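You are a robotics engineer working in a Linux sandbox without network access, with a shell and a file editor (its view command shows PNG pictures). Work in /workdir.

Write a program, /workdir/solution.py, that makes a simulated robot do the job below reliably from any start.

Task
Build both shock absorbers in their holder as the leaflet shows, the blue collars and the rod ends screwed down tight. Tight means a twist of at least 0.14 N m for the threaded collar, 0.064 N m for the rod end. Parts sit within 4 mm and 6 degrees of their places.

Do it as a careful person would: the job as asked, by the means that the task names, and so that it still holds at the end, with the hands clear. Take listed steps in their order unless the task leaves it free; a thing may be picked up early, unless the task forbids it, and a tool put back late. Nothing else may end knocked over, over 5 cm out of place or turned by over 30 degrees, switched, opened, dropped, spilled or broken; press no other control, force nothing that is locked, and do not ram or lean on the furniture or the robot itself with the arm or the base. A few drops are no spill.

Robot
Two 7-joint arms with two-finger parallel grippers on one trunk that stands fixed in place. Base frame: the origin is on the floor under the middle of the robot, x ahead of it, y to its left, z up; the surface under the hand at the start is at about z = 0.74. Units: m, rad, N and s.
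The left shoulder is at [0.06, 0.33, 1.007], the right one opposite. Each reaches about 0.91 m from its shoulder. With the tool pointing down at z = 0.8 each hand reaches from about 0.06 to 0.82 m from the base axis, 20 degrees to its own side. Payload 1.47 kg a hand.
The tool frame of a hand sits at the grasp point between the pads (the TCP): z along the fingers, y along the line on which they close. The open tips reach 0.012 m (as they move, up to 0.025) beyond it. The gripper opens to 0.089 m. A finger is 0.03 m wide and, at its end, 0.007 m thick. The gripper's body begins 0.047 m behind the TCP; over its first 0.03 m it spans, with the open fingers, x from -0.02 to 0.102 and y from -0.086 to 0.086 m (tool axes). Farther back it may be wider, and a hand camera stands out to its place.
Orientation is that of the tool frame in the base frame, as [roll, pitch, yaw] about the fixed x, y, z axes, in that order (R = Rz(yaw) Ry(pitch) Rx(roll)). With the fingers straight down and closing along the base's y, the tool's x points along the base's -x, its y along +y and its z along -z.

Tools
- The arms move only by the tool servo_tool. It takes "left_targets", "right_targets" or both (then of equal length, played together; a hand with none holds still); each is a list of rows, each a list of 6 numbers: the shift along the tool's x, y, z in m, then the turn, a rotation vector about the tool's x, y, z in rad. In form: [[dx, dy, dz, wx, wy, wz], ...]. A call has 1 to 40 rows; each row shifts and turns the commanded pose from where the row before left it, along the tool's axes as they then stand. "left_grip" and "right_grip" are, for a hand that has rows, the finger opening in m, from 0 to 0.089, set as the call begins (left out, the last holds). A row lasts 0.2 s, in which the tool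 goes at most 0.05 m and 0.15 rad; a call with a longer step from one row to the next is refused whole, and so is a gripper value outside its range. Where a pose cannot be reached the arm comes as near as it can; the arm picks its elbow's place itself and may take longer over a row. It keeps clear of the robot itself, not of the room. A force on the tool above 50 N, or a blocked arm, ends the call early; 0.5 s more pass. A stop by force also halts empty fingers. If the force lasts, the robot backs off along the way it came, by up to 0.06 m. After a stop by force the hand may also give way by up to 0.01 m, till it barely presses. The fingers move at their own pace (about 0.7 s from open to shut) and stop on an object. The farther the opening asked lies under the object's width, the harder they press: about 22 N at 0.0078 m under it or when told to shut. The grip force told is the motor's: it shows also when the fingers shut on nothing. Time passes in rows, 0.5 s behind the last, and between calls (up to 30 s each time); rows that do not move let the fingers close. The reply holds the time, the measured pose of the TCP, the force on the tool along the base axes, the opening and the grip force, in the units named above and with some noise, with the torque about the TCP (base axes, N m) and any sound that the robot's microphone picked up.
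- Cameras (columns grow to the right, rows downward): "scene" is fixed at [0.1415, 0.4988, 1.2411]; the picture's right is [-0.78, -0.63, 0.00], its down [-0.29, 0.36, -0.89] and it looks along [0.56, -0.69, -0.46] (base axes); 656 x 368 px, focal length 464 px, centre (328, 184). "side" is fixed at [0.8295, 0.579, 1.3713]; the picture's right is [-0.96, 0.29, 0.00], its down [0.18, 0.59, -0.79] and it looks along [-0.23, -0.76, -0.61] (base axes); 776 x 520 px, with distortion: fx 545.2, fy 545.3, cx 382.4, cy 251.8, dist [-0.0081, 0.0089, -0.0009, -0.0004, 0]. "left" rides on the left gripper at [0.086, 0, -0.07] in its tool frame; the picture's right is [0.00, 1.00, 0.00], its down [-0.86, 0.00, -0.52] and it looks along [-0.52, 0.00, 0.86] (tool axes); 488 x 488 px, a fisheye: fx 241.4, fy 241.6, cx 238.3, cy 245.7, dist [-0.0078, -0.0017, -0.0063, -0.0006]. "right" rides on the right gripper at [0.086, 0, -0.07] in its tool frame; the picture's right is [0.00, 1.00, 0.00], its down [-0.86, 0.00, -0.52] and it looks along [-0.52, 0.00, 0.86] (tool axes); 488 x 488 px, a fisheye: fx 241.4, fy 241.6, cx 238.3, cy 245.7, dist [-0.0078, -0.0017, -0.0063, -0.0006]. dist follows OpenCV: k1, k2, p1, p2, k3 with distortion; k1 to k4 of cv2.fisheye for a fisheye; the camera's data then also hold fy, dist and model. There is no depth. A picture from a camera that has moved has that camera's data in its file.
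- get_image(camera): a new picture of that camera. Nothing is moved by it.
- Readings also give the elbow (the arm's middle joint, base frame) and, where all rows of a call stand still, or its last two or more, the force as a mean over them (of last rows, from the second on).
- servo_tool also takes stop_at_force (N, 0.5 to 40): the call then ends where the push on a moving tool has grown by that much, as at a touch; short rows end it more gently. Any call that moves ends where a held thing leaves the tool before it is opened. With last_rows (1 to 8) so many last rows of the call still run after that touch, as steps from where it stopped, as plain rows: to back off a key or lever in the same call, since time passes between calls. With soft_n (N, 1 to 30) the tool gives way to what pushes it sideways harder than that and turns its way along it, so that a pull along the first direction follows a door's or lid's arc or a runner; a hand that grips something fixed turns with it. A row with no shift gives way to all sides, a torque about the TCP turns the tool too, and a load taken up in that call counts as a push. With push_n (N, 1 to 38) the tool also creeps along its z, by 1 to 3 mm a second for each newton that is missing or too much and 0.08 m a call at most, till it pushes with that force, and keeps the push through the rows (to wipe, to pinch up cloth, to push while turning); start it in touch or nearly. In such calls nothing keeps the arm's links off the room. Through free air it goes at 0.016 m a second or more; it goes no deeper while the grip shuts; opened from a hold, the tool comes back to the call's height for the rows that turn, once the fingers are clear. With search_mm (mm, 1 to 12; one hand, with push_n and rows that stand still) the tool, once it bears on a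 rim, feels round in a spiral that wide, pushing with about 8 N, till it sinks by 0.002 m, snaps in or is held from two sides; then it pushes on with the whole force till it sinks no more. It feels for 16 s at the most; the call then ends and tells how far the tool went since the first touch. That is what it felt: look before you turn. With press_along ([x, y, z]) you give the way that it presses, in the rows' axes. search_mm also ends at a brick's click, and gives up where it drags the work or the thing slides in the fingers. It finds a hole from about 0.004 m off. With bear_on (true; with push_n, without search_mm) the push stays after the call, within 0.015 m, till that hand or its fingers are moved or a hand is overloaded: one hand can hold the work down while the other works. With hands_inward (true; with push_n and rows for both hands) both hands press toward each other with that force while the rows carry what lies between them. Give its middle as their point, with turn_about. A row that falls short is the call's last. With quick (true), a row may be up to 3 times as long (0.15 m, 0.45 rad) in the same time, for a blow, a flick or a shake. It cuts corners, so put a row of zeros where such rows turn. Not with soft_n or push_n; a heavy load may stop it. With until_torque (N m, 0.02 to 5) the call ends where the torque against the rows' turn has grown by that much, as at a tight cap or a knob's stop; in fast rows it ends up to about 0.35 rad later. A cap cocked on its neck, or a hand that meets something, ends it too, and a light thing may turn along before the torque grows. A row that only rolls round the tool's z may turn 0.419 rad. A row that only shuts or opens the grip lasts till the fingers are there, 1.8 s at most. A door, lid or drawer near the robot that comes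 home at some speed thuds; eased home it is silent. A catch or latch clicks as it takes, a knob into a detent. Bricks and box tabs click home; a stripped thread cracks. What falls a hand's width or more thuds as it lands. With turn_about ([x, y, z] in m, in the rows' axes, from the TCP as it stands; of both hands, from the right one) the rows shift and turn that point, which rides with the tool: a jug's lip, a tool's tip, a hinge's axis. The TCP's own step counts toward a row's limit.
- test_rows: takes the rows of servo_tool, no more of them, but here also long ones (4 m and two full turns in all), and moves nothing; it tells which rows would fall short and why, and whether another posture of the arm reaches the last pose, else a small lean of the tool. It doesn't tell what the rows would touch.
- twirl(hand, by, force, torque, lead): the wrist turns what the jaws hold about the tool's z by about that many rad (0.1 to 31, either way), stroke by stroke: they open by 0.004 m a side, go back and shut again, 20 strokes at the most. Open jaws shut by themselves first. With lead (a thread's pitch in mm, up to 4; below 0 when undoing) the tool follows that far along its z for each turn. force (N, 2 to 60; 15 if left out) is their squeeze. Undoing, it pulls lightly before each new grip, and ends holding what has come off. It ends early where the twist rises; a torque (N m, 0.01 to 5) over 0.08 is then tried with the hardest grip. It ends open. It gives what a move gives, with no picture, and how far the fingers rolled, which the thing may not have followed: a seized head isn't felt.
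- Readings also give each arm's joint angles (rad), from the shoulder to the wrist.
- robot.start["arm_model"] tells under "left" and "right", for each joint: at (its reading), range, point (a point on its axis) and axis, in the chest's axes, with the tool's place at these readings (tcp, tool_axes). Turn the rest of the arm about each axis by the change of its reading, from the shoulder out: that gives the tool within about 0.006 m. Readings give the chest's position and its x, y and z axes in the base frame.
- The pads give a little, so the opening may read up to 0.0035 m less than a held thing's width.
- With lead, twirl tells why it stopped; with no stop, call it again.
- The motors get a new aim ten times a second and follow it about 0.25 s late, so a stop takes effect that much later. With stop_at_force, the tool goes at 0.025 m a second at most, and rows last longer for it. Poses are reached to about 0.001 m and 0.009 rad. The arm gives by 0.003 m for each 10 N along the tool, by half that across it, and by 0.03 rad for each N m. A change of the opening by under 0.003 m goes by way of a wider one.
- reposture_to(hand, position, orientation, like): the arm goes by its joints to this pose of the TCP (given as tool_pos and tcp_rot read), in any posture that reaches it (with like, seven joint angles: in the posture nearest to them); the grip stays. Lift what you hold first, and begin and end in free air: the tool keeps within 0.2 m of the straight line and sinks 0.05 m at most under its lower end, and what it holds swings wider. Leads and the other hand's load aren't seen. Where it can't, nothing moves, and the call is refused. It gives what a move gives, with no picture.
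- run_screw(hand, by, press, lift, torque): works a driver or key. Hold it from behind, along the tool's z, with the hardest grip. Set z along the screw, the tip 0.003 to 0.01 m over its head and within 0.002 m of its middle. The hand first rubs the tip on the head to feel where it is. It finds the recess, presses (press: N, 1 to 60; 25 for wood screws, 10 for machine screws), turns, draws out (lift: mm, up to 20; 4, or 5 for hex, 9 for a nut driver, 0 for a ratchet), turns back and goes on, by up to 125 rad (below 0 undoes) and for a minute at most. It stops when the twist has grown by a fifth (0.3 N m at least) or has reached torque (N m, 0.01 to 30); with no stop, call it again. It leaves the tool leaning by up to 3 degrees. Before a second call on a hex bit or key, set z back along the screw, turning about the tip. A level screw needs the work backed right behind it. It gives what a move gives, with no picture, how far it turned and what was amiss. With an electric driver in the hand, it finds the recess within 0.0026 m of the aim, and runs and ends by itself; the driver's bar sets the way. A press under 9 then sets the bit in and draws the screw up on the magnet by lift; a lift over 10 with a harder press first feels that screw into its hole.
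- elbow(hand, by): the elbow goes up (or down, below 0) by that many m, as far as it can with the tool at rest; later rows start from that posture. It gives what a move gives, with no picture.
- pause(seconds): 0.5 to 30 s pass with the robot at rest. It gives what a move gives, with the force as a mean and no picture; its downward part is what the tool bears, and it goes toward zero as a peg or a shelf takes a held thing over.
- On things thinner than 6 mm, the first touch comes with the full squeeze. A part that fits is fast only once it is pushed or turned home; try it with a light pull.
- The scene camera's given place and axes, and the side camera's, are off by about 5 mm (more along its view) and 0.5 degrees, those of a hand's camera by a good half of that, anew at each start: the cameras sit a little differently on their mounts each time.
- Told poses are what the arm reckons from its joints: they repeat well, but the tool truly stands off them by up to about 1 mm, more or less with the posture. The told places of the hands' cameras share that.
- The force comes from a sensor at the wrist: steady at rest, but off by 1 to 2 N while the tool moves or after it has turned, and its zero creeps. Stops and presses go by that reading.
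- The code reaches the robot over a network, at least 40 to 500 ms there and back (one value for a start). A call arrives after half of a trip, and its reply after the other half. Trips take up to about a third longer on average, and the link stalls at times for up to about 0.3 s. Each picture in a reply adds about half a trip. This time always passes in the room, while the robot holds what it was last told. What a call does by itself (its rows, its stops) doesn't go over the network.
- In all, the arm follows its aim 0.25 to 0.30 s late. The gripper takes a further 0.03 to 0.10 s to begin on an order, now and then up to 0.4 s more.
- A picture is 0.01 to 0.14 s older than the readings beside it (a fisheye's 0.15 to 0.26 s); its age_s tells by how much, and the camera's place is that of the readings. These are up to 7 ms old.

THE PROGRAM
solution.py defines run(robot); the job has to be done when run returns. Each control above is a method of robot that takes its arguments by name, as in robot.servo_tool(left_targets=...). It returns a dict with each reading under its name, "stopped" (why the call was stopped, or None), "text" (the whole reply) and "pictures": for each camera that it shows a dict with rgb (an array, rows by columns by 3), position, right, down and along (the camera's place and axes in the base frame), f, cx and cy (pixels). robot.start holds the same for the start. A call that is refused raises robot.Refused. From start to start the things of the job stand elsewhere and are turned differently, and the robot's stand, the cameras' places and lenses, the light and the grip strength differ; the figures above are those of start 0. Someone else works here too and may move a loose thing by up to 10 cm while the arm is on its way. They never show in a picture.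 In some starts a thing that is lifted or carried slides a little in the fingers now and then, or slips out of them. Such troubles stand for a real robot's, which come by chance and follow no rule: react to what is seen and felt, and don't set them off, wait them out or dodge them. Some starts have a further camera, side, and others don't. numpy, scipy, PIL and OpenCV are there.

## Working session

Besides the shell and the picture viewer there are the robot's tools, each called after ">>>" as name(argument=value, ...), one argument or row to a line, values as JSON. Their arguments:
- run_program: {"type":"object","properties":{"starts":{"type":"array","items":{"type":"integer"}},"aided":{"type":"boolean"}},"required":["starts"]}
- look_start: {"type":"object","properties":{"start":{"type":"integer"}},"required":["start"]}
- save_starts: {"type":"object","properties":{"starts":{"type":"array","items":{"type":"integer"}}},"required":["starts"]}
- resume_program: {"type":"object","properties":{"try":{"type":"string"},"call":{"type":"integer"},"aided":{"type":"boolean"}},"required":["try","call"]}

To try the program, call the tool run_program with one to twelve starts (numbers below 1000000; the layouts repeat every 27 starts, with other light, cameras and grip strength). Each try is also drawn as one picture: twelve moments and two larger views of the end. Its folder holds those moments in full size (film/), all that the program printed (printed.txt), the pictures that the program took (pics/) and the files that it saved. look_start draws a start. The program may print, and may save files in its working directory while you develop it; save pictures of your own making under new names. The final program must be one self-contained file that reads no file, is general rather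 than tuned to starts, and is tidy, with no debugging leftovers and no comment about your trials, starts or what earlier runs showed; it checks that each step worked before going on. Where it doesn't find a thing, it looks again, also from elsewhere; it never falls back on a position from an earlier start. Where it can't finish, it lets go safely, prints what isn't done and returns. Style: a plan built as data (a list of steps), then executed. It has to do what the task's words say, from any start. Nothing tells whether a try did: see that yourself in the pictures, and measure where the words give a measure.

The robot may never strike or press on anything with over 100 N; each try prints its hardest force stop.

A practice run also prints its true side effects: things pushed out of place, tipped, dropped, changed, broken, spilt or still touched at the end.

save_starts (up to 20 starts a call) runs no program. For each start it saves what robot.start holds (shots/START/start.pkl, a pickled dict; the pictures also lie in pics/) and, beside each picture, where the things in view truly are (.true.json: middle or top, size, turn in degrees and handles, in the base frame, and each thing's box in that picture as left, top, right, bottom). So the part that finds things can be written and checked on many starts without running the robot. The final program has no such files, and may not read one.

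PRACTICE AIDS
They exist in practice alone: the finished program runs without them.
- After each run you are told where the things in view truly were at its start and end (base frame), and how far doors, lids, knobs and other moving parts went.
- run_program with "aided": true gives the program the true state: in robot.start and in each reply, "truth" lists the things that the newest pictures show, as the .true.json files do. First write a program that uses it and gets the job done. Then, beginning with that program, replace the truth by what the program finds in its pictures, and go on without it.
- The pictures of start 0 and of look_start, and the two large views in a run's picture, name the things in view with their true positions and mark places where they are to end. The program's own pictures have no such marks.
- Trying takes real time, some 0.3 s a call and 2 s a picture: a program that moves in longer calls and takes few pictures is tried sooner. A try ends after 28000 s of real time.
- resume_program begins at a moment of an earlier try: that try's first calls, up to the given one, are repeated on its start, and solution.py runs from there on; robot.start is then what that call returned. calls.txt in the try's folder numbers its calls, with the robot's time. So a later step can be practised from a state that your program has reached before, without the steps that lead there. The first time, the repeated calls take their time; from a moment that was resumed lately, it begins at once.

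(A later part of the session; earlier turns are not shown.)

```bash
cd /workdir && wc -l src/*.py && cat src/a_head.py src/b_parts.py src/c_vision.py
```

```text
  115 src/a_head.py
   75 src/b_parts.py
  248 src/c_vision.py
  153 src/d_find.py
  284 src/e_arm.py
  214 src/f_bench.py
  263 src/g_job.py
  292 src/h_build.py
 1644 total
"""Builds two shock absorbers in their holder, in the order of the leaflet.

The hand cameras find the holder and the parts. A body is passed from one hand to the other
to stand it up; the other parts are gripped with the hand leaning, so that the rod passes
between the palm and the camera. Lengths are in metres unless multiplied by MM.
"""
from dataclasses import dataclass, field, replace
from functools import lru_cache
from itertools import islice, product
from operator import itemgetter

import cv2
import numpy as np
from scipy import ndimage
from scipy.optimize import least_squares
from scipy.spatial.distance import cdist
from scipy.spatial.transform import Rotation

MM = 0.001
DEG = np.pi / 180
X, Y, Z = np.eye(3)
TABLE = 0.74
HANDS = ("left", "right")
first = itemgetter(0)


class Trouble(Exception):
    """A step did not work out."""


# ---------------------------------------------------------------- geometry

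def unit(vectors):
    return vectors / (np.linalg.norm(vectors, axis=-1, keepdims=True) + 1e-12)


def frame(position=(0, 0, 0), rotation=None):
    """A pose as a 4x4 matrix."""
    pose = np.eye(4)
    pose[:3, 3] = position
    if rotation is not None:
        pose[:3, :3] = rotation
    return pose


def turn(vector):
    return Rotation.from_rotvec(vector).as_matrix()


def rotvec(rotation):
    return Rotation.from_matrix(rotation).as_rotvec()


def angle_between(a, b):
    return np.linalg.norm(rotvec(a[:3, :3].T @ b[:3, :3]))


def inverse(pose):
    return frame(-pose[:3, 3] @ pose[:3, :3], pose[:3, :3].T)


def apply(pose, points):
    return np.asarray(points) @ pose[:3, :3].T + pose[:3, 3]


def shifted(pose, by):
    return frame(by) @ pose


def at_least(pose, height):
    """The pose, raised if need be to a height over the table."""
    return shifted(pose, max(0.0, TABLE + height - pose[2, 3]) * Z)


def swung(pose, centre, vector):
    """The pose turned by a rotation vector about a point."""
    return frame(centre, turn(vector)) @ frame(-np.asarray(centre)) @ pose


def between(start, end, stride, sweep, least=1):
    """Evenly spaced poses after start up to end, at most stride (m) and sweep (rad) apart."""
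    shift = end[:3, 3] - start[:3, 3]
    spin = rotvec(end[:3, :3] @ start[:3, :3].T)
    count = int(np.ceil(max(np.linalg.norm(shift) / stride, np.linalg.norm(spin) / sweep, least) - 1e-6))
    return [frame(start[:3, 3] + shift * k / count, turn(spin * k / count) @ start[:3, :3])
            for k in range(1, count + 1)]


def heading(vector):
    return np.arctan2(vector[1], vector[0])


def level(angle):
    return np.stack([np.cos(angle), np.sin(angle), 0.0 * angle], -1)


def wrapped(angle, period=2 * np.pi):
    return (angle + period / 2) % period - period / 2


def apart(a, b):
    """Distance seen from above."""
    return np.hypot(a[0] - b[0], a[1] - b[1])


def attitude(azimuth, lean):
    """Tool axes with the camera toward the azimuth and the fingers leaning that way."""
    return turn(azimuth * Z) @ turn(-lean * Y) @ np.diag([1.0, -1.0, -1.0])


def tip_reach(opening):
    """How far the fingertips stand beyond the TCP; they swing on 55 mm links."""
    return np.sqrt(0.055 ** 2 - (opening / 2 - 0.009) ** 2) - 0.0298


# ---------------------------------------------------------------- the parts

@dataclass(frozen=True, eq=False)
class Drum:
    """A cylinder or prism of a part, in mm, and the tone in which it stands out in a picture."""
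    tone: str
    radius: float
    foot: float
    top: float
    bore: float = 0.0
    flats: int = 0
    place: np.ndarray = field(default_factory=frame)


@dataclass(frozen=True, eq=False)
class Kind:
    """A sort of part, with its origin in the middle of its foot and z along its axis.

    lies are its poses at rest on the table, the usual one first.
    width is what the fingers span and grip_at the height of their tips over the foot.
    entry and seat are the foot's heights over the table where it meets the shock and where it rests.
    face is what to fit in a close look, if not the drums.
    """
    name: str
    tone: str
    drums: tuple
    lies: tuple
    face: tuple
    width: float
    height: float
    grip_at: float
    entry: float
    seat: float


def kind_in_mm(name, drums, lies, face=None, **sizes):
    tone = next(drum.tone for drum in drums if drum.tone)
    return Kind(name, tone, drums, lies, face or drums, **{key: size * MM for key, size in sizes.items()})


def lying(axis_height, middle):
    return frame([-middle * MM, 0, axis_height * MM], np.array([Z, -Y, X]).T)


UPRIGHT = frame()
CAP = Drum("blue", 13.9, 13, 25)
TUBE = Drum("glossy", 12, 25, 78.5)
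NUT = Drum("blue", 7, 81, 88.2, flats=6)
NUT_FACE = Drum("blue", 7, 88.1, 88.2, flats=6)
ROD = Drum("glossy", 2.9, 88.2, 133)
ROD_TIP = Drum("bright", 2.2, 133, 134)
BODY_EYE = Drum("", 7, -4, 4, place=frame(7 * MM * Z, turn(90 * DEG * Y)))
BALL_EYE = Drum("black", 9, -4, 4, place=frame(24 * MM * Z, turn(90 * DEG * Y)))

BODY = kind_in_mm("shock body", [BODY_EYE, CAP, TUBE, NUT, ROD, ROD_TIP], [lying(22, 19), lying(13.5, 19)],
                  width=24, height=134, grip_at=55, entry=20, seat=5)
COLLAR = kind_in_mm("threaded collar", [Drum("blue", 16.7, 0, 9, bore=12.8)], [UPRIGHT, lying(17, 4.5)],
                    [Drum("blue", 16.7, 8.9, 9, bore=12.7)], width=34, height=9, grip_at=1, entry=86, seat=35.5)
SPACER = kind_in_mm("preload spacer", [Drum("metal", 16.7, 7.9, 8, bore=12.5)], [UPRIGHT, lying(16.5, 4)],
                    [Drum("glossy", 16.8, 7.9, 8, bore=12.7)], width=33, height=8, grip_at=1, entry=86, seat=40.3)
BUMP = kind_in_mm("bump stop", [Drum("yellow", 7.9, 0, 12)], [UPRIGHT, lying(7.6, 6)],
                  width=15.3, height=12, grip_at=1.5, entry=139, seat=93)
SPRING = kind_in_mm("coil spring", [Drum("red", 15.3, 0, 75, bore=13.1)], [UPRIGHT, lying(15.3, 37)],
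                    width=31, height=75, grip_at=48, entry=86, seat=48.3)
CUP = kind_in_mm("spring cup", [Drum("", 12, 0, 5), Drum("dark", 16.5, 5, 13)], [UPRIGHT, lying(16.5, 9)],
                 [Drum("glossy", 16.8, 12.9, 13, bore=3.4)], width=33, height=13, grip_at=5.5, entry=139, seat=118.3)
ROD_END = kind_in_mm("rod end", [Drum("black", 6.3, 0, 16), BALL_EYE], [UPRIGHT, lying(6.3, 16)],
                     width=12.6, height=33, grip_at=6, entry=139, seat=138)

PLATE = np.array([60, 160, 4]) * MM
SOCKET = Drum("", 18, 0, 28)
SOCKET_OFFSET = 42 * MM
LEAFLET_HALF, LEAFLET_SLOPE = 0.21, turn(30 * DEG * Y) @ Z


# ---------------------------------------------------------------- pictures

TONES = {"blue": (-1, 0, 1), "yellow": (0.5, 0.5, -1), "red": (1, -1, 0), "black": (-0.2, -0.6, -0.2),
         "dark": (0.4, -1.1, -0.3), "bright": (0.4, 0.3, 0.3), "metal": (0.8, 0, 0.2), "plate": (1, -0.8, 0)}
MAT_COLOUR = np.array([86, 125, 108])
LAYERS = {"blue": [0], "yellow": [1], "red": [2], "black": [3], "dark": [3, 4], "metal": [5], "plate": [6]}


class View:
    """A fisheye picture with the place of its camera, corrected by how it sits on its mount."""

    def __init__(self, picture, lens, mount, balance, opening):
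        self.raw = np.asarray(picture["rgb"], np.float32)
        self.focal = np.array([picture["f"], picture.get("fy", picture["f"])])
        self.centre = np.array([picture["cx"], picture["cy"]])
        self.dist = np.asarray(picture["dist"], float)
        self.told = camera_pose(picture)
        self.tool = self.told @ inverse(lens)
        self.remount(mount)
        self.clear = self.unhidden(opening)
        self.rebalance(balance)

    def remount(self, mount):
        self.pose = self.told @ frame(mount[:3], turn(mount[3:]))
        self.eye = self.pose[:3, 3]

    def rebalance(self, balance):
        self.rgb = self.raw * np.float32(balance)
        self.layers = tone_layers(self.rgb, self.clear)

    def project(self, points):
        local = (points - self.eye) @ self.pose[:3, :3]
        off_axis = np.hypot(local[..., 0], local[..., 1]) + 1e-12
        angle = np.arctan2(off_axis, local[..., 2])
        bent = angle * np.polyval([*self.dist[::-1], 1], np.minimum(angle, 1.3) ** 2)
        return local[..., :2] * (bent / off_axis)[..., None] * self.focal + self.centre

    def unhidden(self, opening):
        """1 where the picture shows the room, 0 on the hand itself and outside the lens."""
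        mask = np.zeros(self.raw.shape[:2], np.uint8)
        cv2.circle(mask, np.int32(self.centre), int(1.04 * self.focal[0]), 1, -1)
        for box in hand_boxes(opening)[:SEEN_BOXES]:
            pixels = self.project(apply(self.tool, box_points(box, 0.01)))
            cv2.fillConvexPoly(mask, cv2.convexHull(np.int32(pixels.round())), 0)
        return np.float32(cv2.erode(mask, np.ones((5, 5), np.uint8), borderValue=0))

    def sees(self, points):
        return sample(self.clear, self.project(points)) > 0.99


def camera_pose(picture):
    axes = np.stack([picture[key] for key in ("right", "down", "along")], 1)
    return frame(picture["position"], Rotation.from_matrix(axes).as_matrix())


def ramp(values, none, full):
    return np.clip((values - none) / (full - none), 0, 1)


def tone_layers(rgb, clear):
    """How much each pixel belongs to each of the LAYERS, from 0 to 1.

    Lightness is weighted so that mat and table come out alike, and taken against its surroundings.
    """
    smooth = cv2.GaussianBlur(rgb, (0, 0), 0.7)
    grey = smooth.mean(2) + 5
    red, green, blue = np.moveaxis(smooth, 2, 0) / (3 * grey)
    light = grey * (1 + 2.7 * np.clip(green - red, 0, 0.13))
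    unbiased = np.where(clear > 0, np.minimum(light, 255), np.indices(grey.shape).sum(0) % 2 * 255)
    light /= cv2.medianBlur(np.uint8(unbiased), 121) + 1.0
    colours = np.array([ramp(blue - green, 0.06, 0.12), ramp(np.minimum(red, green) - blue, 0.09, 0.17),
                        ramp(red - green - 0.4 * (green - blue), 0.02, 0.09)]) * ramp(grey, 30, 48)
    plain, pale = 1 - colours.max(0), ramp(red - green, -0.13, 0)
    return np.float32(np.dstack([*colours, plain * ramp(light, 0.62, 0.45), plain * ramp(light - 0.2 * pale, 0.68, 0.5),
                                 plain * ramp(light, 1.04, 1.18) * ramp(pale, 0.3, 0.7), pale])) * clear[..., None]


def sample(image, pixels):
    return ndimage.map_coordinates(image, [pixels[..., 1], pixels[..., 0]], order=1)


def peaks(response, offsets, reach):
    """Offset and strength of the best peak in each row, with a liking for near ones."""
    inner = response[:, 1:-1]
    crest = (inner > response[:, :-2]) & (inner >= response[:, 2:]) & (np.abs(offsets[1:-1]) <= reach)
    best = np.argmax(inner * crest * np.exp(-0.5 * (offsets[1:-1] / reach) ** 2), 1)
    rows = np.arange(len(best))
    before, at, after = (response[rows, best + k] for k in range(3))
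    fine = np.clip((before - after) / (before - 2 * at + after - 1e-9), -1, 1) * 0.125
    return offsets[best + 1] + fine, at * crest[rows, best]


# ---------------------------------------------------------------- outlines

def drum_outline(drum, eye):
    """Points, tangents and outward directions of a drum's silhouette as seen from the eye."""
    eye = apply(inverse(drum.place), eye) / MM
    angles = (np.arange(48) + 0.5) * 7.5 * DEG
    facing = angles - wrapped(angles, 2 * np.pi / drum.flats) if drum.flats else angles
    normals, rim = level(facing), level(angles) / np.cos(angles - facing)[:, None]
    pieces = [np.zeros((3, 0, 3))]
    for radius, side in ((drum.radius, 1), (drum.bore, -1))[:2 if drum.bore else 1]:
        wall_seen = side * (normals @ eye - radius) > 0
        for height, end in ((drum.top, 1), (drum.foot, -1)):
            face_seen = end * (eye[2] - height) > 0
            edge = np.full(48, face_seen) if drum.top - drum.foot <= 1 else wall_seen != face_seen
            outward = side * normals if face_seen else 0.2 * side * normals + end * Z
            pieces.append(np.array([rim * radius + height * Z, np.cross(Z, normals), outward])[:, edge])
        if side > 0 and np.hypot(*eye[:2]) > 0.25 * abs(eye[2]) and drum.tone != "red":
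            heights = np.arange(drum.foot + 1, drum.top, max(1.2, (drum.top - drum.foot) / 20))[:, None] * Z
            for sign in (1, -1):
                out = level(heading(eye) + sign * np.arccos(min(1, radius / np.hypot(*eye[:2]))))
                pieces.append(np.array(np.broadcast_arrays(rim[np.argmax(rim @ out)] * radius + heights, Z, out)))
    curve = np.concatenate(pieces, 1) @ drum.place[:3, :3].T
    curve[0] = curve[0] * MM + drum.place[:3, 3]
    return curve


def covers(drum, points, eye, margin, from_behind=False):
    """Which lines of sight pass through the drum, grown by a margin in mm, before they reach the points."""
    points, eye = (apply(inverse(drum.place), where) / MM for where in (points, eye))
    ray = unit(eye - points) + 1e-9
    ends = (np.array([[drum.foot - margin], [drum.top + margin]]) - points[:, 2]) / ray[:, 2]
    first, last = np.maximum(np.sort(ends, 0), -np.inf if from_behind else 1.0)
    nearest = np.clip(-(points * ray)[:, :2].sum(1) / (ray[:, :2] ** 2).sum(1), first, last)
    radii = np.linalg.norm(points[:, :2] + np.array([nearest, first, last])[..., None] * ray[:, :2], axis=2)
    return (last > first) & (radii[0] < drum.radius + margin) & (radii[1:].max(0) > drum.bore - margin)


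def drums_outline(drums):
    """The outline of a set of drums: a function from the eye to pieces (tone, curve)."""
    def outline(eye):
        for drum in drums:
            if drum.tone:
                curve = drum_outline(drum, eye)
                for other in drums:
                    if other is not drum:
                        curve = curve[:, ~covers(other, curve[0], eye, 0.5, other.tone == drum.tone == "black")]
                yield drum.tone, curve
    return outline


def plate_outline(eye):
    for out, along in ((X, Y), (-X, Y), (Y, X), (-Y, X)):
        half_out, half_along = np.abs(out) @ PLATE / 2, along @ PLATE / 2
        height = PLATE[2] * (0.7 if eye @ out > half_out else 1)
        steps = np.arange(4 * MM - half_along, half_along - 3 * MM, 3 * MM)[:, None]
        yield "plate", np.broadcast_arrays(half_out * out + steps * along + height * Z, along, out)


# ---------------------------------------------------------------- fitting outlines to pictures

def find_edges(view, outline, pose, reach):
    """Model points in sight, their normals in the picture, the edges found there and their weights."""
    found = [np.zeros((0, 8))]
    offsets = np.arange(-reach - 2, reach + 2.01, 0.25)
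    for tone, curve in outline(apply(inverse(pose), view.eye)):
        curve = np.asarray(curve) @ pose[:3, :3].T
        curve[0] += pose[:3, 3]
        points, tangents, outward = curve[:, view.sees(curve[0])]
        if len(points) < 3:
            continue
        pixels, ahead, outside = view.project(points + 0.1 * MM * np.array([0 * points, tangents, outward]))
        normals = unit((ahead - pixels)[:, ::-1] * [1, -1])
        normals *= np.sign(((outside - pixels) * normals).sum(1, keepdims=True))
        rows = pixels[:, None] + offsets[:, None] * normals[:, None]
        colours = cv2.remap(view.rgb, np.float32(rows), None, cv2.INTER_LINEAR)
        fall = -4 * ndimage.gaussian_filter1d(colours, 3, axis=1, order=1, mode="nearest")
        fall = 0.6 * np.linalg.norm(fall, axis=2) if tone == "glossy" else fall @ TONES[tone]
        offset, strength = peaks(fall * sample(view.clear, rows), offsets, reach)
        weight = np.clip(strength / max(np.percentile(strength, 60), 6.0), 0, 1) * (strength > 2.0)
        found.append(np.c_[points, normals, pixels + offset[:, None] * normals, weight])
    table = np.concatenate(found)
    return table[:, :3], table[:, 3:5], table[:, 5:7], table[:, 7]


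def freedom(shifts=(), turns=(), about=(0, 0, 0)):
    """The ways in which a pose is in doubt, each scaled by how much; about is taken from its origin."""
    return np.array([[*v, 0, 0, 0] for v in shifts] + [[*np.cross(about, v), *v] for v in turns])


def varied(pose, twist):
    return frame(pose[:3, 3] + twist[:3], turn(twist[3:]) @ pose[:3, :3])


def refine(view, outline, guess, doubt, amounts):
    """Draws the outline onto the nearest edges. Returns the share that lies on edges, and the pose."""
    for reach in (9, 6, 4, 2.5, 2, 1.5):
        pose = varied(guess, amounts @ doubt)
        points, normals, edges, weights = find_edges(view, outline, pose, reach)
        if len(points) < 12:
            return 0.0, pose
        pixels = view.project(points)
        moves = doubt[:, None, :3] + np.cross(doubt[:, None, 3:], points - pose[:3, 3])
        slopes = ((view.project(points + 0.01 * moves) - pixels) * normals).sum(2).T / 0.01
        misses = ((edges - pixels) * normals).sum(1)
        step = np.zeros(len(doubt))
        for scale in np.linspace(reach, 0.3 * reach, 5):
            trust = weights / (1 + ((misses - slopes @ step) / scale) ** 2) ** 2
            step = np.linalg.solve((slopes.T * trust) @ slopes + 3 * np.eye(len(doubt)),
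                                   (slopes.T * trust) @ misses - 3 * amounts)
        amounts = amounts + step
    return np.mean((np.abs(misses - slopes @ step) < 1.0) & (weights > 0.25)), varied(guess, amounts @ doubt)


def fit(view, outline, guess, doubt):
    """The best share and pose found from the guess and, unless that is convincing, from all round it."""
    fits = [refine(view, outline, guess, doubt, np.zeros(len(doubt)))]
    if fits[0][0] < 0.78:
        others = [refine(view, outline, guess, doubt, by * way) for way in np.eye(len(doubt)) for by in (-1.5, 1.5)]
        fits += [(share - 0.04, pose) for share, pose in others]
    return max(fits, key=first)


def calibrate(views_by_arm, holder):
    """Finds the holder, each camera's seat on its mount and its colour balance, all from the same views."""
    mount_doubt = np.array([3 * MM] * 3 + [0.3 * DEG] * 3)
    holder_doubt = freedom([0.02 * X, 0.02 * Y, 0.3 * MM * Z], [5 * DEG * Z])

    def assume(amounts):
        for (arm, views), mount in zip(views_by_arm.items(), amounts[4:].reshape(-1, 6)):
            arm.mount = mount * mount_doubt
            for view in views:
                view.remount(arm.mount)
        return varied(holder, amounts[:4] @ holder_doubt)

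    def misses(amounts, pose, matches):
        change = assume(amounts) @ inverse(pose)
        return np.concatenate([np.tile(0.1 * amounts, 100)] + [
            ((view.project(apply(change, points)) - edges) * normals).sum(1) * weights
            for view, (points, normals, edges, weights) in matches])

    amounts = np.zeros(4 + 6 * len(views_by_arm))
    for reach in (10, 5, 2.5, 1.5):
        pose = assume(amounts)
        matches = [(view, find_edges(view, plate_outline, pose, reach))
                   for views in views_by_arm.values() for view in views]
        amounts = least_squares(misses, amounts, args=(pose, matches), loss="cauchy", f_scale=reach / 4).x
    pose = assume(amounts)
    mat = apply(pose, box_points(((-0.12, 0.12), (-0.25, 0.25), (0, 0)), 0.01))
    for arm, views in views_by_arm.items():
        colours = [view.raw[tuple(np.int32(view.project(mat[view.sees(mat)])).T[::-1])] for view in views]
        arm.balance = MAT_COLOUR / np.median(np.concatenate(colours), 0)
        for view in views:
            view.rebalance(arm.balance)
    return pose
```

```bash
cd /workdir && cat src/d_find.py src/e_arm.py
```

```text
# ---------------------------------------------------------------- finding things on the table

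CELL = 2 * MM
CELLS = [0.2, -0.7, TABLE] + CELL * np.dstack([*np.mgrid[:430, :620], np.zeros((430, 620))])
CIRCLE = level(np.arange(24) * 15 * DEG)


@dataclass(eq=False)
class Thing:
    """A loose part, its way of resting, how well the pictures agreed with it, and whether it was once lost."""
    kind: Kind
    pose: np.ndarray
    lie: np.ndarray = field(default_factory=lambda: UPRIGHT)
    score: float = 1.0
    strayed: bool = False

    @property
    def middle(self):
        return apply(self.pose, self.kind.height / 2 * Z)

    @property
    def upright(self):
        return self.pose[2, 2] > 0.9


def disc(radius):
    return cv2.getStructuringElement(cv2.MORPH_ELLIPSE, (2 * round(radius) + 1,) * 2)


def sharpness(view, points):
    return (view.eye[2] - TABLE) / np.linalg.norm(points - view.eye, axis=-1) ** 2


def top_view(views, height):
    """The tone layers of a level plane over the table, each the median of its three best views."""
    points = CELLS + height * Z
    layers, merits = [], []
    for view in views + views[:1] * (3 - len(views)):
        pixels = np.float32(view.project(points))
        layers.append(cv2.remap(view.layers, pixels, None, cv2.INTER_LINEAR))
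        merits.append((cv2.remap(view.clear, pixels, None, cv2.INTER_LINEAR) > 0.99) * sharpness(view, points))
    order = np.argsort(-np.array(merits), 0)[:3]
    seen = np.take_along_axis(np.array(merits), order, 0)[..., None] > 0
    best = np.take_along_axis(np.array(layers), order[..., None], 0)
    merged = np.where(seen[2], np.median(best, 0), best[0] * seen[0])
    return {tone: merged[..., channels].mean(2) for tone, channels in LAYERS.items()}


def contrast(layer, shape, band):
    """At each place, how much more of the layer lies inside the shape than in a band around it."""
    around = cv2.dilate(shape, disc(band)) - shape
    kernel = shape / max(shape.sum(), 1) - around / max(around.sum(), 1)
    return np.atleast_3d(cv2.filter2D(layer, -1, kernel, borderType=cv2.BORDER_CONSTANT)).max(2)


def find_holder(view):
    """The pose of the pale plate on the green mat, or None."""
    pale = top_view([view], PLATE[2])["plate"]
    matches = []
    for yaw in np.arange(-20, 21, 5) * DEG:
        plate = (np.abs((CELLS[:91, :111] - CELLS[45, 55]) @ turn(yaw * Z)) < PLATE / 2).all(2)
        scores = contrast(pale, np.float32(plate), 8)
        matches.append((scores.max(), frame(CELLS.reshape(-1, 3)[scores.argmax()], turn(yaw * Z))))
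    guess = max(matches, key=first)[1]
    share, pose = fit(view, plate_outline, guess, freedom(5 * MM * np.eye(3), [3 * DEG * Z]))
    return shifted(pose, (TABLE - pose[2, 3]) * Z) if share > 0.65 else None


def find_leaflet(views, holder):
    """The pose of the leaflet's foot: where both its sides show as edges with plain ground beside them."""
    views = [view for view in views if view.eye[0] > holder[0, 3]]
    edges = [ramp(ndimage.gaussian_gradient_magnitude(np.log(view.rgb.mean(2) + 5), 1.3), 0, 0.03) * view.clear
             for view in views]
    lines = [[side * half * Y + up * LEAFLET_SLOPE for side in (1, -1) for up in np.linspace(0.01, 0.2, 10)]
             for half in (LEAFLET_HALF, LEAFLET_HALF + 7 * MM)]
    pose = holder @ frame(0.16 * X)
    for step, across in ((1.0, 40), (0.25, 8)):
        shifts = 3 * MM * step * np.array(list(product(range(-12, 13), range(-across, across + 1), [0])))
        matches = []
        for yaw in np.arange(-8, 9) * step * DEG:
            turned = pose @ frame(rotation=turn(yaw * Z))
            points = apply(turned, lines)[:, :, None] + shifts
            on, beside = sum(sample(edge, view.project(points)).mean(1) for view, edge in zip(views, edges))
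            matches.append((np.max(on - beside), shifted(turned, shifts[np.argmax(on - beside)])))
        pose = max(matches, key=first)[1]
    return pose


def shadow(kind, pose, eye, centre, half):
    """A part's silhouette, cast from the eye on the level plane through the centre, in cells of 1 mm."""
    def cast(drum, radius, heights):
        points = apply(pose @ drum.place, MM * np.concatenate([radius * CIRCLE + z * Z for z in heights]))
        points = eye + (points - eye) * (centre[2] - eye[2]) / (points[:, 2:] - eye[2])
        corners = np.int32(16 * (3 * ((points - centre)[:, 1::-1] / MM + half) + 1))
        return cv2.fillConvexPoly(np.zeros((6 * half + 3,) * 2, np.uint8), cv2.convexHull(corners), 255, shift=4)

    def depth(drum):
        return np.linalg.norm(apply(pose @ drum.place, (drum.foot + drum.top) / 2 * MM * Z) - eye)

    shape = 0
    for drum in sorted(kind.drums, key=depth, reverse=True):
        solid = cast(drum, drum.radius, [drum.foot, drum.top])
        if drum.bore:
            solid &= ~(cast(drum, drum.bore, [drum.foot]) & cast(drum, drum.bore, [drum.top]))
        shape = shape | solid if drum.tone == kind.tone else shape & ~solid
    return np.float32(cv2.resize(shape, (2 * half + 1,) * 2, interpolation=cv2.INTER_AREA)) / 255


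def locate(views, kind, lie, spot, span=25):
    """The part in one way of resting, within span mm of a spot, as its silhouettes fit the best views."""
    centre = spot + apply(lie, kind.height / 2 * Z)[2] * Z
    hull = centre + 0.6 * kind.width * CIRCLE + np.multiply.outer([[1], [-1]], centre - spot)
    views = [view for view in views if view.sees(hull).mean() > 0.9]
    views = sorted(views, key=lambda view: -sharpness(view, centre))[:4]
    half = int(0.6 * max(kind.width, kind.height) / MM) + 12
    offsets = MM * np.dstack([*np.mgrid[-half - span:half + span + 1, -half - span:half + span + 1],
                              np.zeros((2 * (half + span) + 1,) * 2)])
    planes = [cv2.remap(view.layers[..., LAYERS[kind.tone]], np.float32(view.project(centre + offsets)),
                        None, cv2.INTER_LINEAR) for view in views]

    def match(yaw, middle):
        pose = frame([*middle[:2], spot[2]], turn(yaw * Z)) @ lie
        scores = [contrast(plane, shadow(kind, pose, view.eye, middle, half), 4)[half:-half, half:-half]
                  for view, plane in zip(views, planes)]
        scores = np.sort(scores, 0)[int(len(views) > 2):].mean(0)
        weights = np.maximum(scores - scores.max() + 0.05, 0).ravel()
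        middle = centre + np.average(offsets[half:-half, half:-half].reshape(-1, 3), 0, weights)
        return scores.max(), yaw, middle

    if not views:
        return Thing(kind, frame(spot) @ lie, lie, 0.0)
    step = 2 * np.pi if abs(lie[2, 2]) > 0.9 and kind is not ROD_END else 12 * DEG
    score, yaw, middle = max((match(yaw, centre) for yaw in np.arange(0, 2 * np.pi - 0.01, step)), key=first)
    for step in (step / 2, step / 4, step / 8):
        score, yaw, middle = max((match(yaw + change, middle) for change in (0, -step, step)), key=first)
    return Thing(kind, frame([*middle[:2], spot[2]], turn(yaw * Z)) @ lie, lie, score)


def identify(views, kind, spot):
    """The part that best explains what lies near a spot, with a liking for its usual way of resting."""
    found = [locate(views, kind, lie, spot) for lie in kind.lies]
    return max(found, key=lambda thing: thing.score + 0.05 * (thing is found[0]))


def likely_spots(layer, kind, count):
    """Where the top view shows a blob of about the part's size."""
    radius = np.hypot(*np.mgrid[-12:13, -12:13]) * CELL
    bore = kind.drums[0].bore * MM if kind.height < kind.width else 0
    scores = contrast(layer, np.float32((radius >= bore) & (radius < kind.width / 2)), 3)
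    tops = (scores == ndimage.maximum_filter(scores, 21)) & (scores > 0.12)
    return CELLS[tops][np.argsort(-scores[tops])[:count]]


# ---------------------------------------------------------------- the hand's shape

SEEN_BOXES = 9
LINK_RADIUS, ELBOW_BULGE, WRIST_BULGE = 0.055, 0.075, 0.02


def hand_boxes(opening):
    """Boxes (x, y and z spans, tool axes) that cover the hand; its camera sees the first ones."""
    half, tip = opening / 2, tip_reach(opening)
    finger = [((-0.015, 0.015), (half, half + 0.007), (tip - 0.012, tip)),
              ((-0.015, 0.015), (half, half + 0.014), (tip - 0.040, tip - 0.012)),
              ((-0.014, 0.014), (half, half + 0.022), (-0.047, tip - 0.040)),
              ((-0.007, 0.007), (half + 0.02, 0.057 + 0.66 * half), (-0.07, tip - 0.052))]
    mirrored = [(x, (-y[1], -y[0]), z) for x, y, z in finger]
    return finger + mirrored + [((-0.024, 0.031), (-0.053, 0.053), (-0.082, -0.047)),
                                ((-0.038, 0.038), (-0.055, 0.055), (-0.200, -0.082)),
                                ((-0.056, -0.03), (-0.018, 0.018), (-0.122, -0.082)),
                                ((0.072, 0.112), (-0.016, 0.016), (-0.100, -0.064))]


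def box_points(box, spacing):
    """Points on the faces of a box."""
    axes = [np.linspace(low, high, int(np.ceil((high - low) / spacing)) + 1) for low, high in box]
    grid = np.stack(np.meshgrid(*axes, indexing="ij"), -1)
    face = np.ones(grid.shape[:3], bool)
    face[1:-1, 1:-1, 1:-1] = False
    return grid[face]


@lru_cache(maxsize=None)
def hand_points(opening_mm):
    boxes = hand_boxes(opening_mm * MM)
    return np.concatenate([box_points(box, 0.005 if box[2][1] > 0 else 0.012) for box in boxes])


# ---------------------------------------------------------------- the arms

LEVERS = np.array([0.7, 0.7, 0.5, 0.5, 0.3, 0.3, 0.12])
SEARCH_PATTERN = np.vstack([np.zeros(3), CIRCLE[::8], CIRCLE[4::8], 3 ** 0.5 * CIRCLE[2::4]])


class Chain:
    """Kinematics of one arm."""

    def __init__(self, start, hand):
        model = start["arm_model"][hand]
        chest = frame(start["chest position"], np.transpose(start["chest axes"]))
        self.home = np.array(model["at"])
        self.low, self.high = np.array(model["range"]).T
        self.points = apply(chest, model["point"])
        self.axes = unit(np.array(model["axis"]) @ chest[:3, :3].T)
        self.tool = chest @ frame(model["tcp"], Rotation.from_matrix(np.transpose(model["tool_axes"])).as_matrix())
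        self.cross = np.cross(np.eye(3), self.axes[:, None])
        self.shoulder = self.points[0]

    def forward(self, joints):
        """The tool's pose and each joint's point and axis."""
        change = (joints - self.home)[:, None, None]
        turns = np.eye(3) + np.sin(change) * self.cross + (1 - np.cos(change)) * self.cross @ self.cross
        rotation, shift = np.eye(3), np.zeros(3)
        points, axes = np.empty((7, 3)), np.empty((7, 3))
        for i in range(7):
            points[i], axes[i] = rotation @ self.points[i] + shift, rotation @ self.axes[i]
            rotation = rotation @ turns[i]
            shift = points[i] - rotation @ self.points[i]
        return frame(shift, rotation) @ self.tool, points, axes

    def follow(self, joints, goal, rounds=8, shoulder_turn=None):
        """The joints that reach the goal by the least change, or else with the first one as given; or None."""
        for i in range(rounds):
            pose, points, axes = self.forward(joints)
            error = np.r_[goal[:3, 3] - pose[:3, 3], 0.3 * rotvec(goal[:3, :3] @ pose[:3, :3].T)]
            slopes = np.r_[np.cross(axes, pose[:3, 3] - points).T, 0.3 * axes.T]
            wish = np.zeros(7)
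            if shoulder_turn is not None and i < 0.7 * rounds:
                wish[0] = 1.6 * (shoulder_turn - joints[0])
            step = wish + slopes.T @ np.linalg.solve(slopes @ slopes.T + 1e-4 * np.eye(6), error - slopes @ wish)
            if np.linalg.norm(error) < 0.3 * MM and np.abs(step).max() < 0.01:
                return joints
            joints = np.clip(joints + step / max(1, np.abs(step).max() / 0.4), self.low + 0.08, self.high - 0.08)
        return None

    def posture(self, goal):
        """Joints for the goal with the elbow up and tucked in and the wrist well bent, or None."""
        wrist = apply(goal, -0.247 * Z) - self.shoulder
        if not 0.25 < np.linalg.norm(wrist) < 0.725:
            return None
        side, sense = np.sign(self.shoulder[1]), np.sign(self.axes[0, 2])
        tuck = side * np.clip(0.15 + side * heading(wrist), 0, 0.18) * ramp(np.hypot(*wrist[:2]), 0.36, 0.48)
        joints = np.array([sense * heading(wrist), 0.2, 0, 1.6, 0, 1.2, 0])
        pose, _, axes = self.forward(joints)
        roll = np.arctan2(np.cross(pose[:3, 1], goal[:3, 1]) @ axes[6], pose[:3, 1] @ goal[:3, 1])
        joints[6] = np.clip(roll, -2.9, 2.9)
        joints = self.follow(joints, goal, rounds=40, shoulder_turn=joints[0] - sense * tuck)
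        if joints is None or not 0.5 < joints[3] < 2.7 or joints[5] < 0.3 or abs(joints[4]) > 1.9:
            return None
        return joints if abs(joints[6]) < 2.85 else None

    def track(self, joints, way):
        """The joints along straight lines through the poses, as the arm follows them, or None."""
        course, start = [joints], self.forward(joints)[0]
        for end in way:
            for pose in between(start, end, 0.03, 0.15):
                course.append(self.follow(course[-1], pose))
                if course[-1] is None:
                    return None
            start = end
        return course

    def sweep(self, start, end):
        """Joints at even steps from one posture to another."""
        return np.linspace(start, end, int(np.abs((end - start) * LEVERS).max() / 0.025) + 3)[1:]


class Link:
    """Calls to the robot, and its latest readings."""

    def __init__(self, robot):
        self.robot = robot
        self.readings = dict(robot.start)

    def __call__(self, control, **arguments):
        try:
            reply = getattr(self.robot, control)(**arguments)
        except self.robot.Refused as refusal:
            raise Trouble(f"{control} was refused: {refusal}") from refusal
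        self.readings.update(reply)
        return reply


class Arm:
    """One arm with its gripper and camera.

    aim is the pose that it was last told to take; held is the part in its fingers, posed in tool axes.
    """

    def __init__(self, link, hand):
        self.link, self.hand = link, hand
        self.side = 1 if hand == "left" else -1
        self.chain = Chain(link.readings, hand)
        self.aim = self.pose
        picture = link.robot.start["pictures"][hand]
        self.lens = inverse(self.pose) @ camera_pose(picture)
        self.mount = np.zeros(6)
        self.balance = 150 / np.percentile(picture["rgb"], 85, axis=(0, 1))
        self.held = None
        self.parking = frame([0.38, 0.36 * self.side, 1.02], attitude(0.0, 0.0))

    def reading(self, name):
        return np.array(self.link.readings[f"{self.hand}_{name}"], float)

    @property
    def pose(self):
        return frame(self.reading("tool_pos"), Rotation.from_euler("xyz", self.reading("tcp_rot")).as_matrix())

    @property
    def joints(self):
        return self.reading("joint angles")

    @property
    def opening(self):
        return float(self.reading("gripper_width"))

    @property
    def force(self):
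        return self.reading("wrist_force")

    def torque(self, about):
        return self.reading("wrist_torque") + np.cross(self.pose[:3, 3] - about, self.force)

    @property
    def lag(self):
        return np.linalg.norm((self.pose - self.aim)[:3, 3])

    @property
    def parked(self):
        return np.abs(self.pose - self.parking).max() < 0.03

    def row_to(self, pose):
        """Advances the aim to the pose by one row, rounded as the robot rounds it."""
        step = inverse(self.aim) @ pose
        row = np.r_[step[:3, 3], rotvec(step[:3, :3])].round(4)
        self.aim = self.aim @ frame(row[:3], turn(row[3:]))
        return row.tolist()

    def glide(self, *way, stride=0.015, sweep=0.14, grip=None, rest=0, **options):
        """Goes through the poses in straight lines. Returns why it was stopped, or None."""
        poses, joints = [self.aim], self.joints
        for goal in way:
            for pose in between(poses[-1], goal, stride, sweep):
                after = self.chain.follow(joints, pose)
                after = joints if after is None else after
                poses += between(poses[-1], pose, stride, sweep, max(1, np.abs(after - joints).max() / 0.15))
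                joints = after
        poses += [poses[-1]] * rest
        if grip is not None:
            options[f"{self.hand}_grip"] = float(np.clip(grip, 0, 0.089))
        for begin in range(0, len(poses) - 1, 40):
            batch = poses[begin:begin + 41]
            rows = [self.row_to(pose) for pose in batch[1:]]
            stopped = self.link("servo_tool", **{f"{self.hand}_targets": rows}, **options)["stopped"]
            if stopped and "measured one" in stopped:
                self.aim = self.pose
            elif stopped:
                line = unit(batch[-1][:3, 3] - batch[0][:3, 3])
                self.aim = shifted(self.aim, line * (line @ (self.pose - self.aim)[:3, 3]))
            if self.lag > 10 * MM or angle_between(self.aim, self.pose) > 0.03:
                self.aim = self.pose
            self.check_hold()
            if stopped:
                return stopped
        return None

    def check_hold(self):
        if self.held and self.opening < 0.4 * self.held.kind.width:
            name, self.held = self.held.kind.name, None
            raise Trouble(f"the {name} has slipped out of the {self.hand} hand")

    def move(self, *way, **options):
        """Like glide, through air that ought to be free."""
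        stopped = self.glide(*way, **options)
        if not stopped and 1.5 * MM < self.lag < 10 * MM:
            self.aim = self.pose
            stopped = self.glide(way[-1])
        if stopped or np.linalg.norm((self.pose - way[-1])[:3, 3]) > 5 * MM:
            raise Trouble(f"the {self.hand} hand did not get there: {stopped or 'it fell short'}")

    def feel(self, by, force, stride=1.5 * MM):
        """Shifts until something pushes back. Returns whether something did."""
        return bool(self.glide(shifted(self.aim, by), stride=stride, stop_at_force=force))

    def grip(self, opening):
        self.glide(grip=opening, rest=1)

    def release(self):
        self.held = None
        self.grip(self.opening + 12 * MM)

    @property
    def load(self):
        """The pose of the held part."""
        return self.pose @ self.held.pose

    def nudges(self, axis, spacing):
        """Brings the held part over an axis and then, time after time, over points around it."""
        start = shifted(self.aim, np.r_[(axis - self.load[:3, 3])[:2], 0])
        for nudge in spacing * SEARCH_PATTERN:
            self.move(at_least(self.aim, start[2, 3] - TABLE), shifted(start, nudge), stride=5 * MM)
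            yield axis + nudge

    def rise(self, height):
        if self.aim[2, 3] < TABLE + height - 2 * MM:
            self.move(at_least(self.aim, height))

    def swing(self, goal, joints=None, splits=3):
        """Goes to the goal by the joints, ending in its usual posture. A wide swing is made in halves."""
        joints = self.chain.posture(goal) if joints is None else joints
        angles = Rotation.from_matrix(goal[:3, :3]).as_euler("xyz")
        try:
            stopped = self.link("reposture_to", hand=self.hand, position=goal[:3, 3].tolist(),
                                orientation=angles.tolist(), like=joints.tolist())["stopped"]
        except Trouble:
            if not splits:
                raise
            halfway = (self.joints + joints) / 2
            self.swing(self.chain.forward(halfway)[0], halfway, splits - 1)
            self.swing(goal, joints, splits - 1)
            return
        self.aim = self.pose
        self.check_hold()
        if stopped:
            raise Trouble(f"the {self.hand} arm was stopped: {stopped}")

    def twirl(self, angle, pitch, torque):
        """Screws on what is between the fingers. Returns whether the twist rose to the torque."""
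        stopped = self.link("twirl", hand=self.hand, by=angle, lead=pitch / MM, torque=torque)["stopped"]
        self.aim = self.pose
        return "torque asked for" in (stopped or "")

    def look(self):
        picture = self.link("get_image", camera=self.hand)["pictures"][self.hand]
        return View(picture, self.lens, self.mount, self.balance, self.opening)
```

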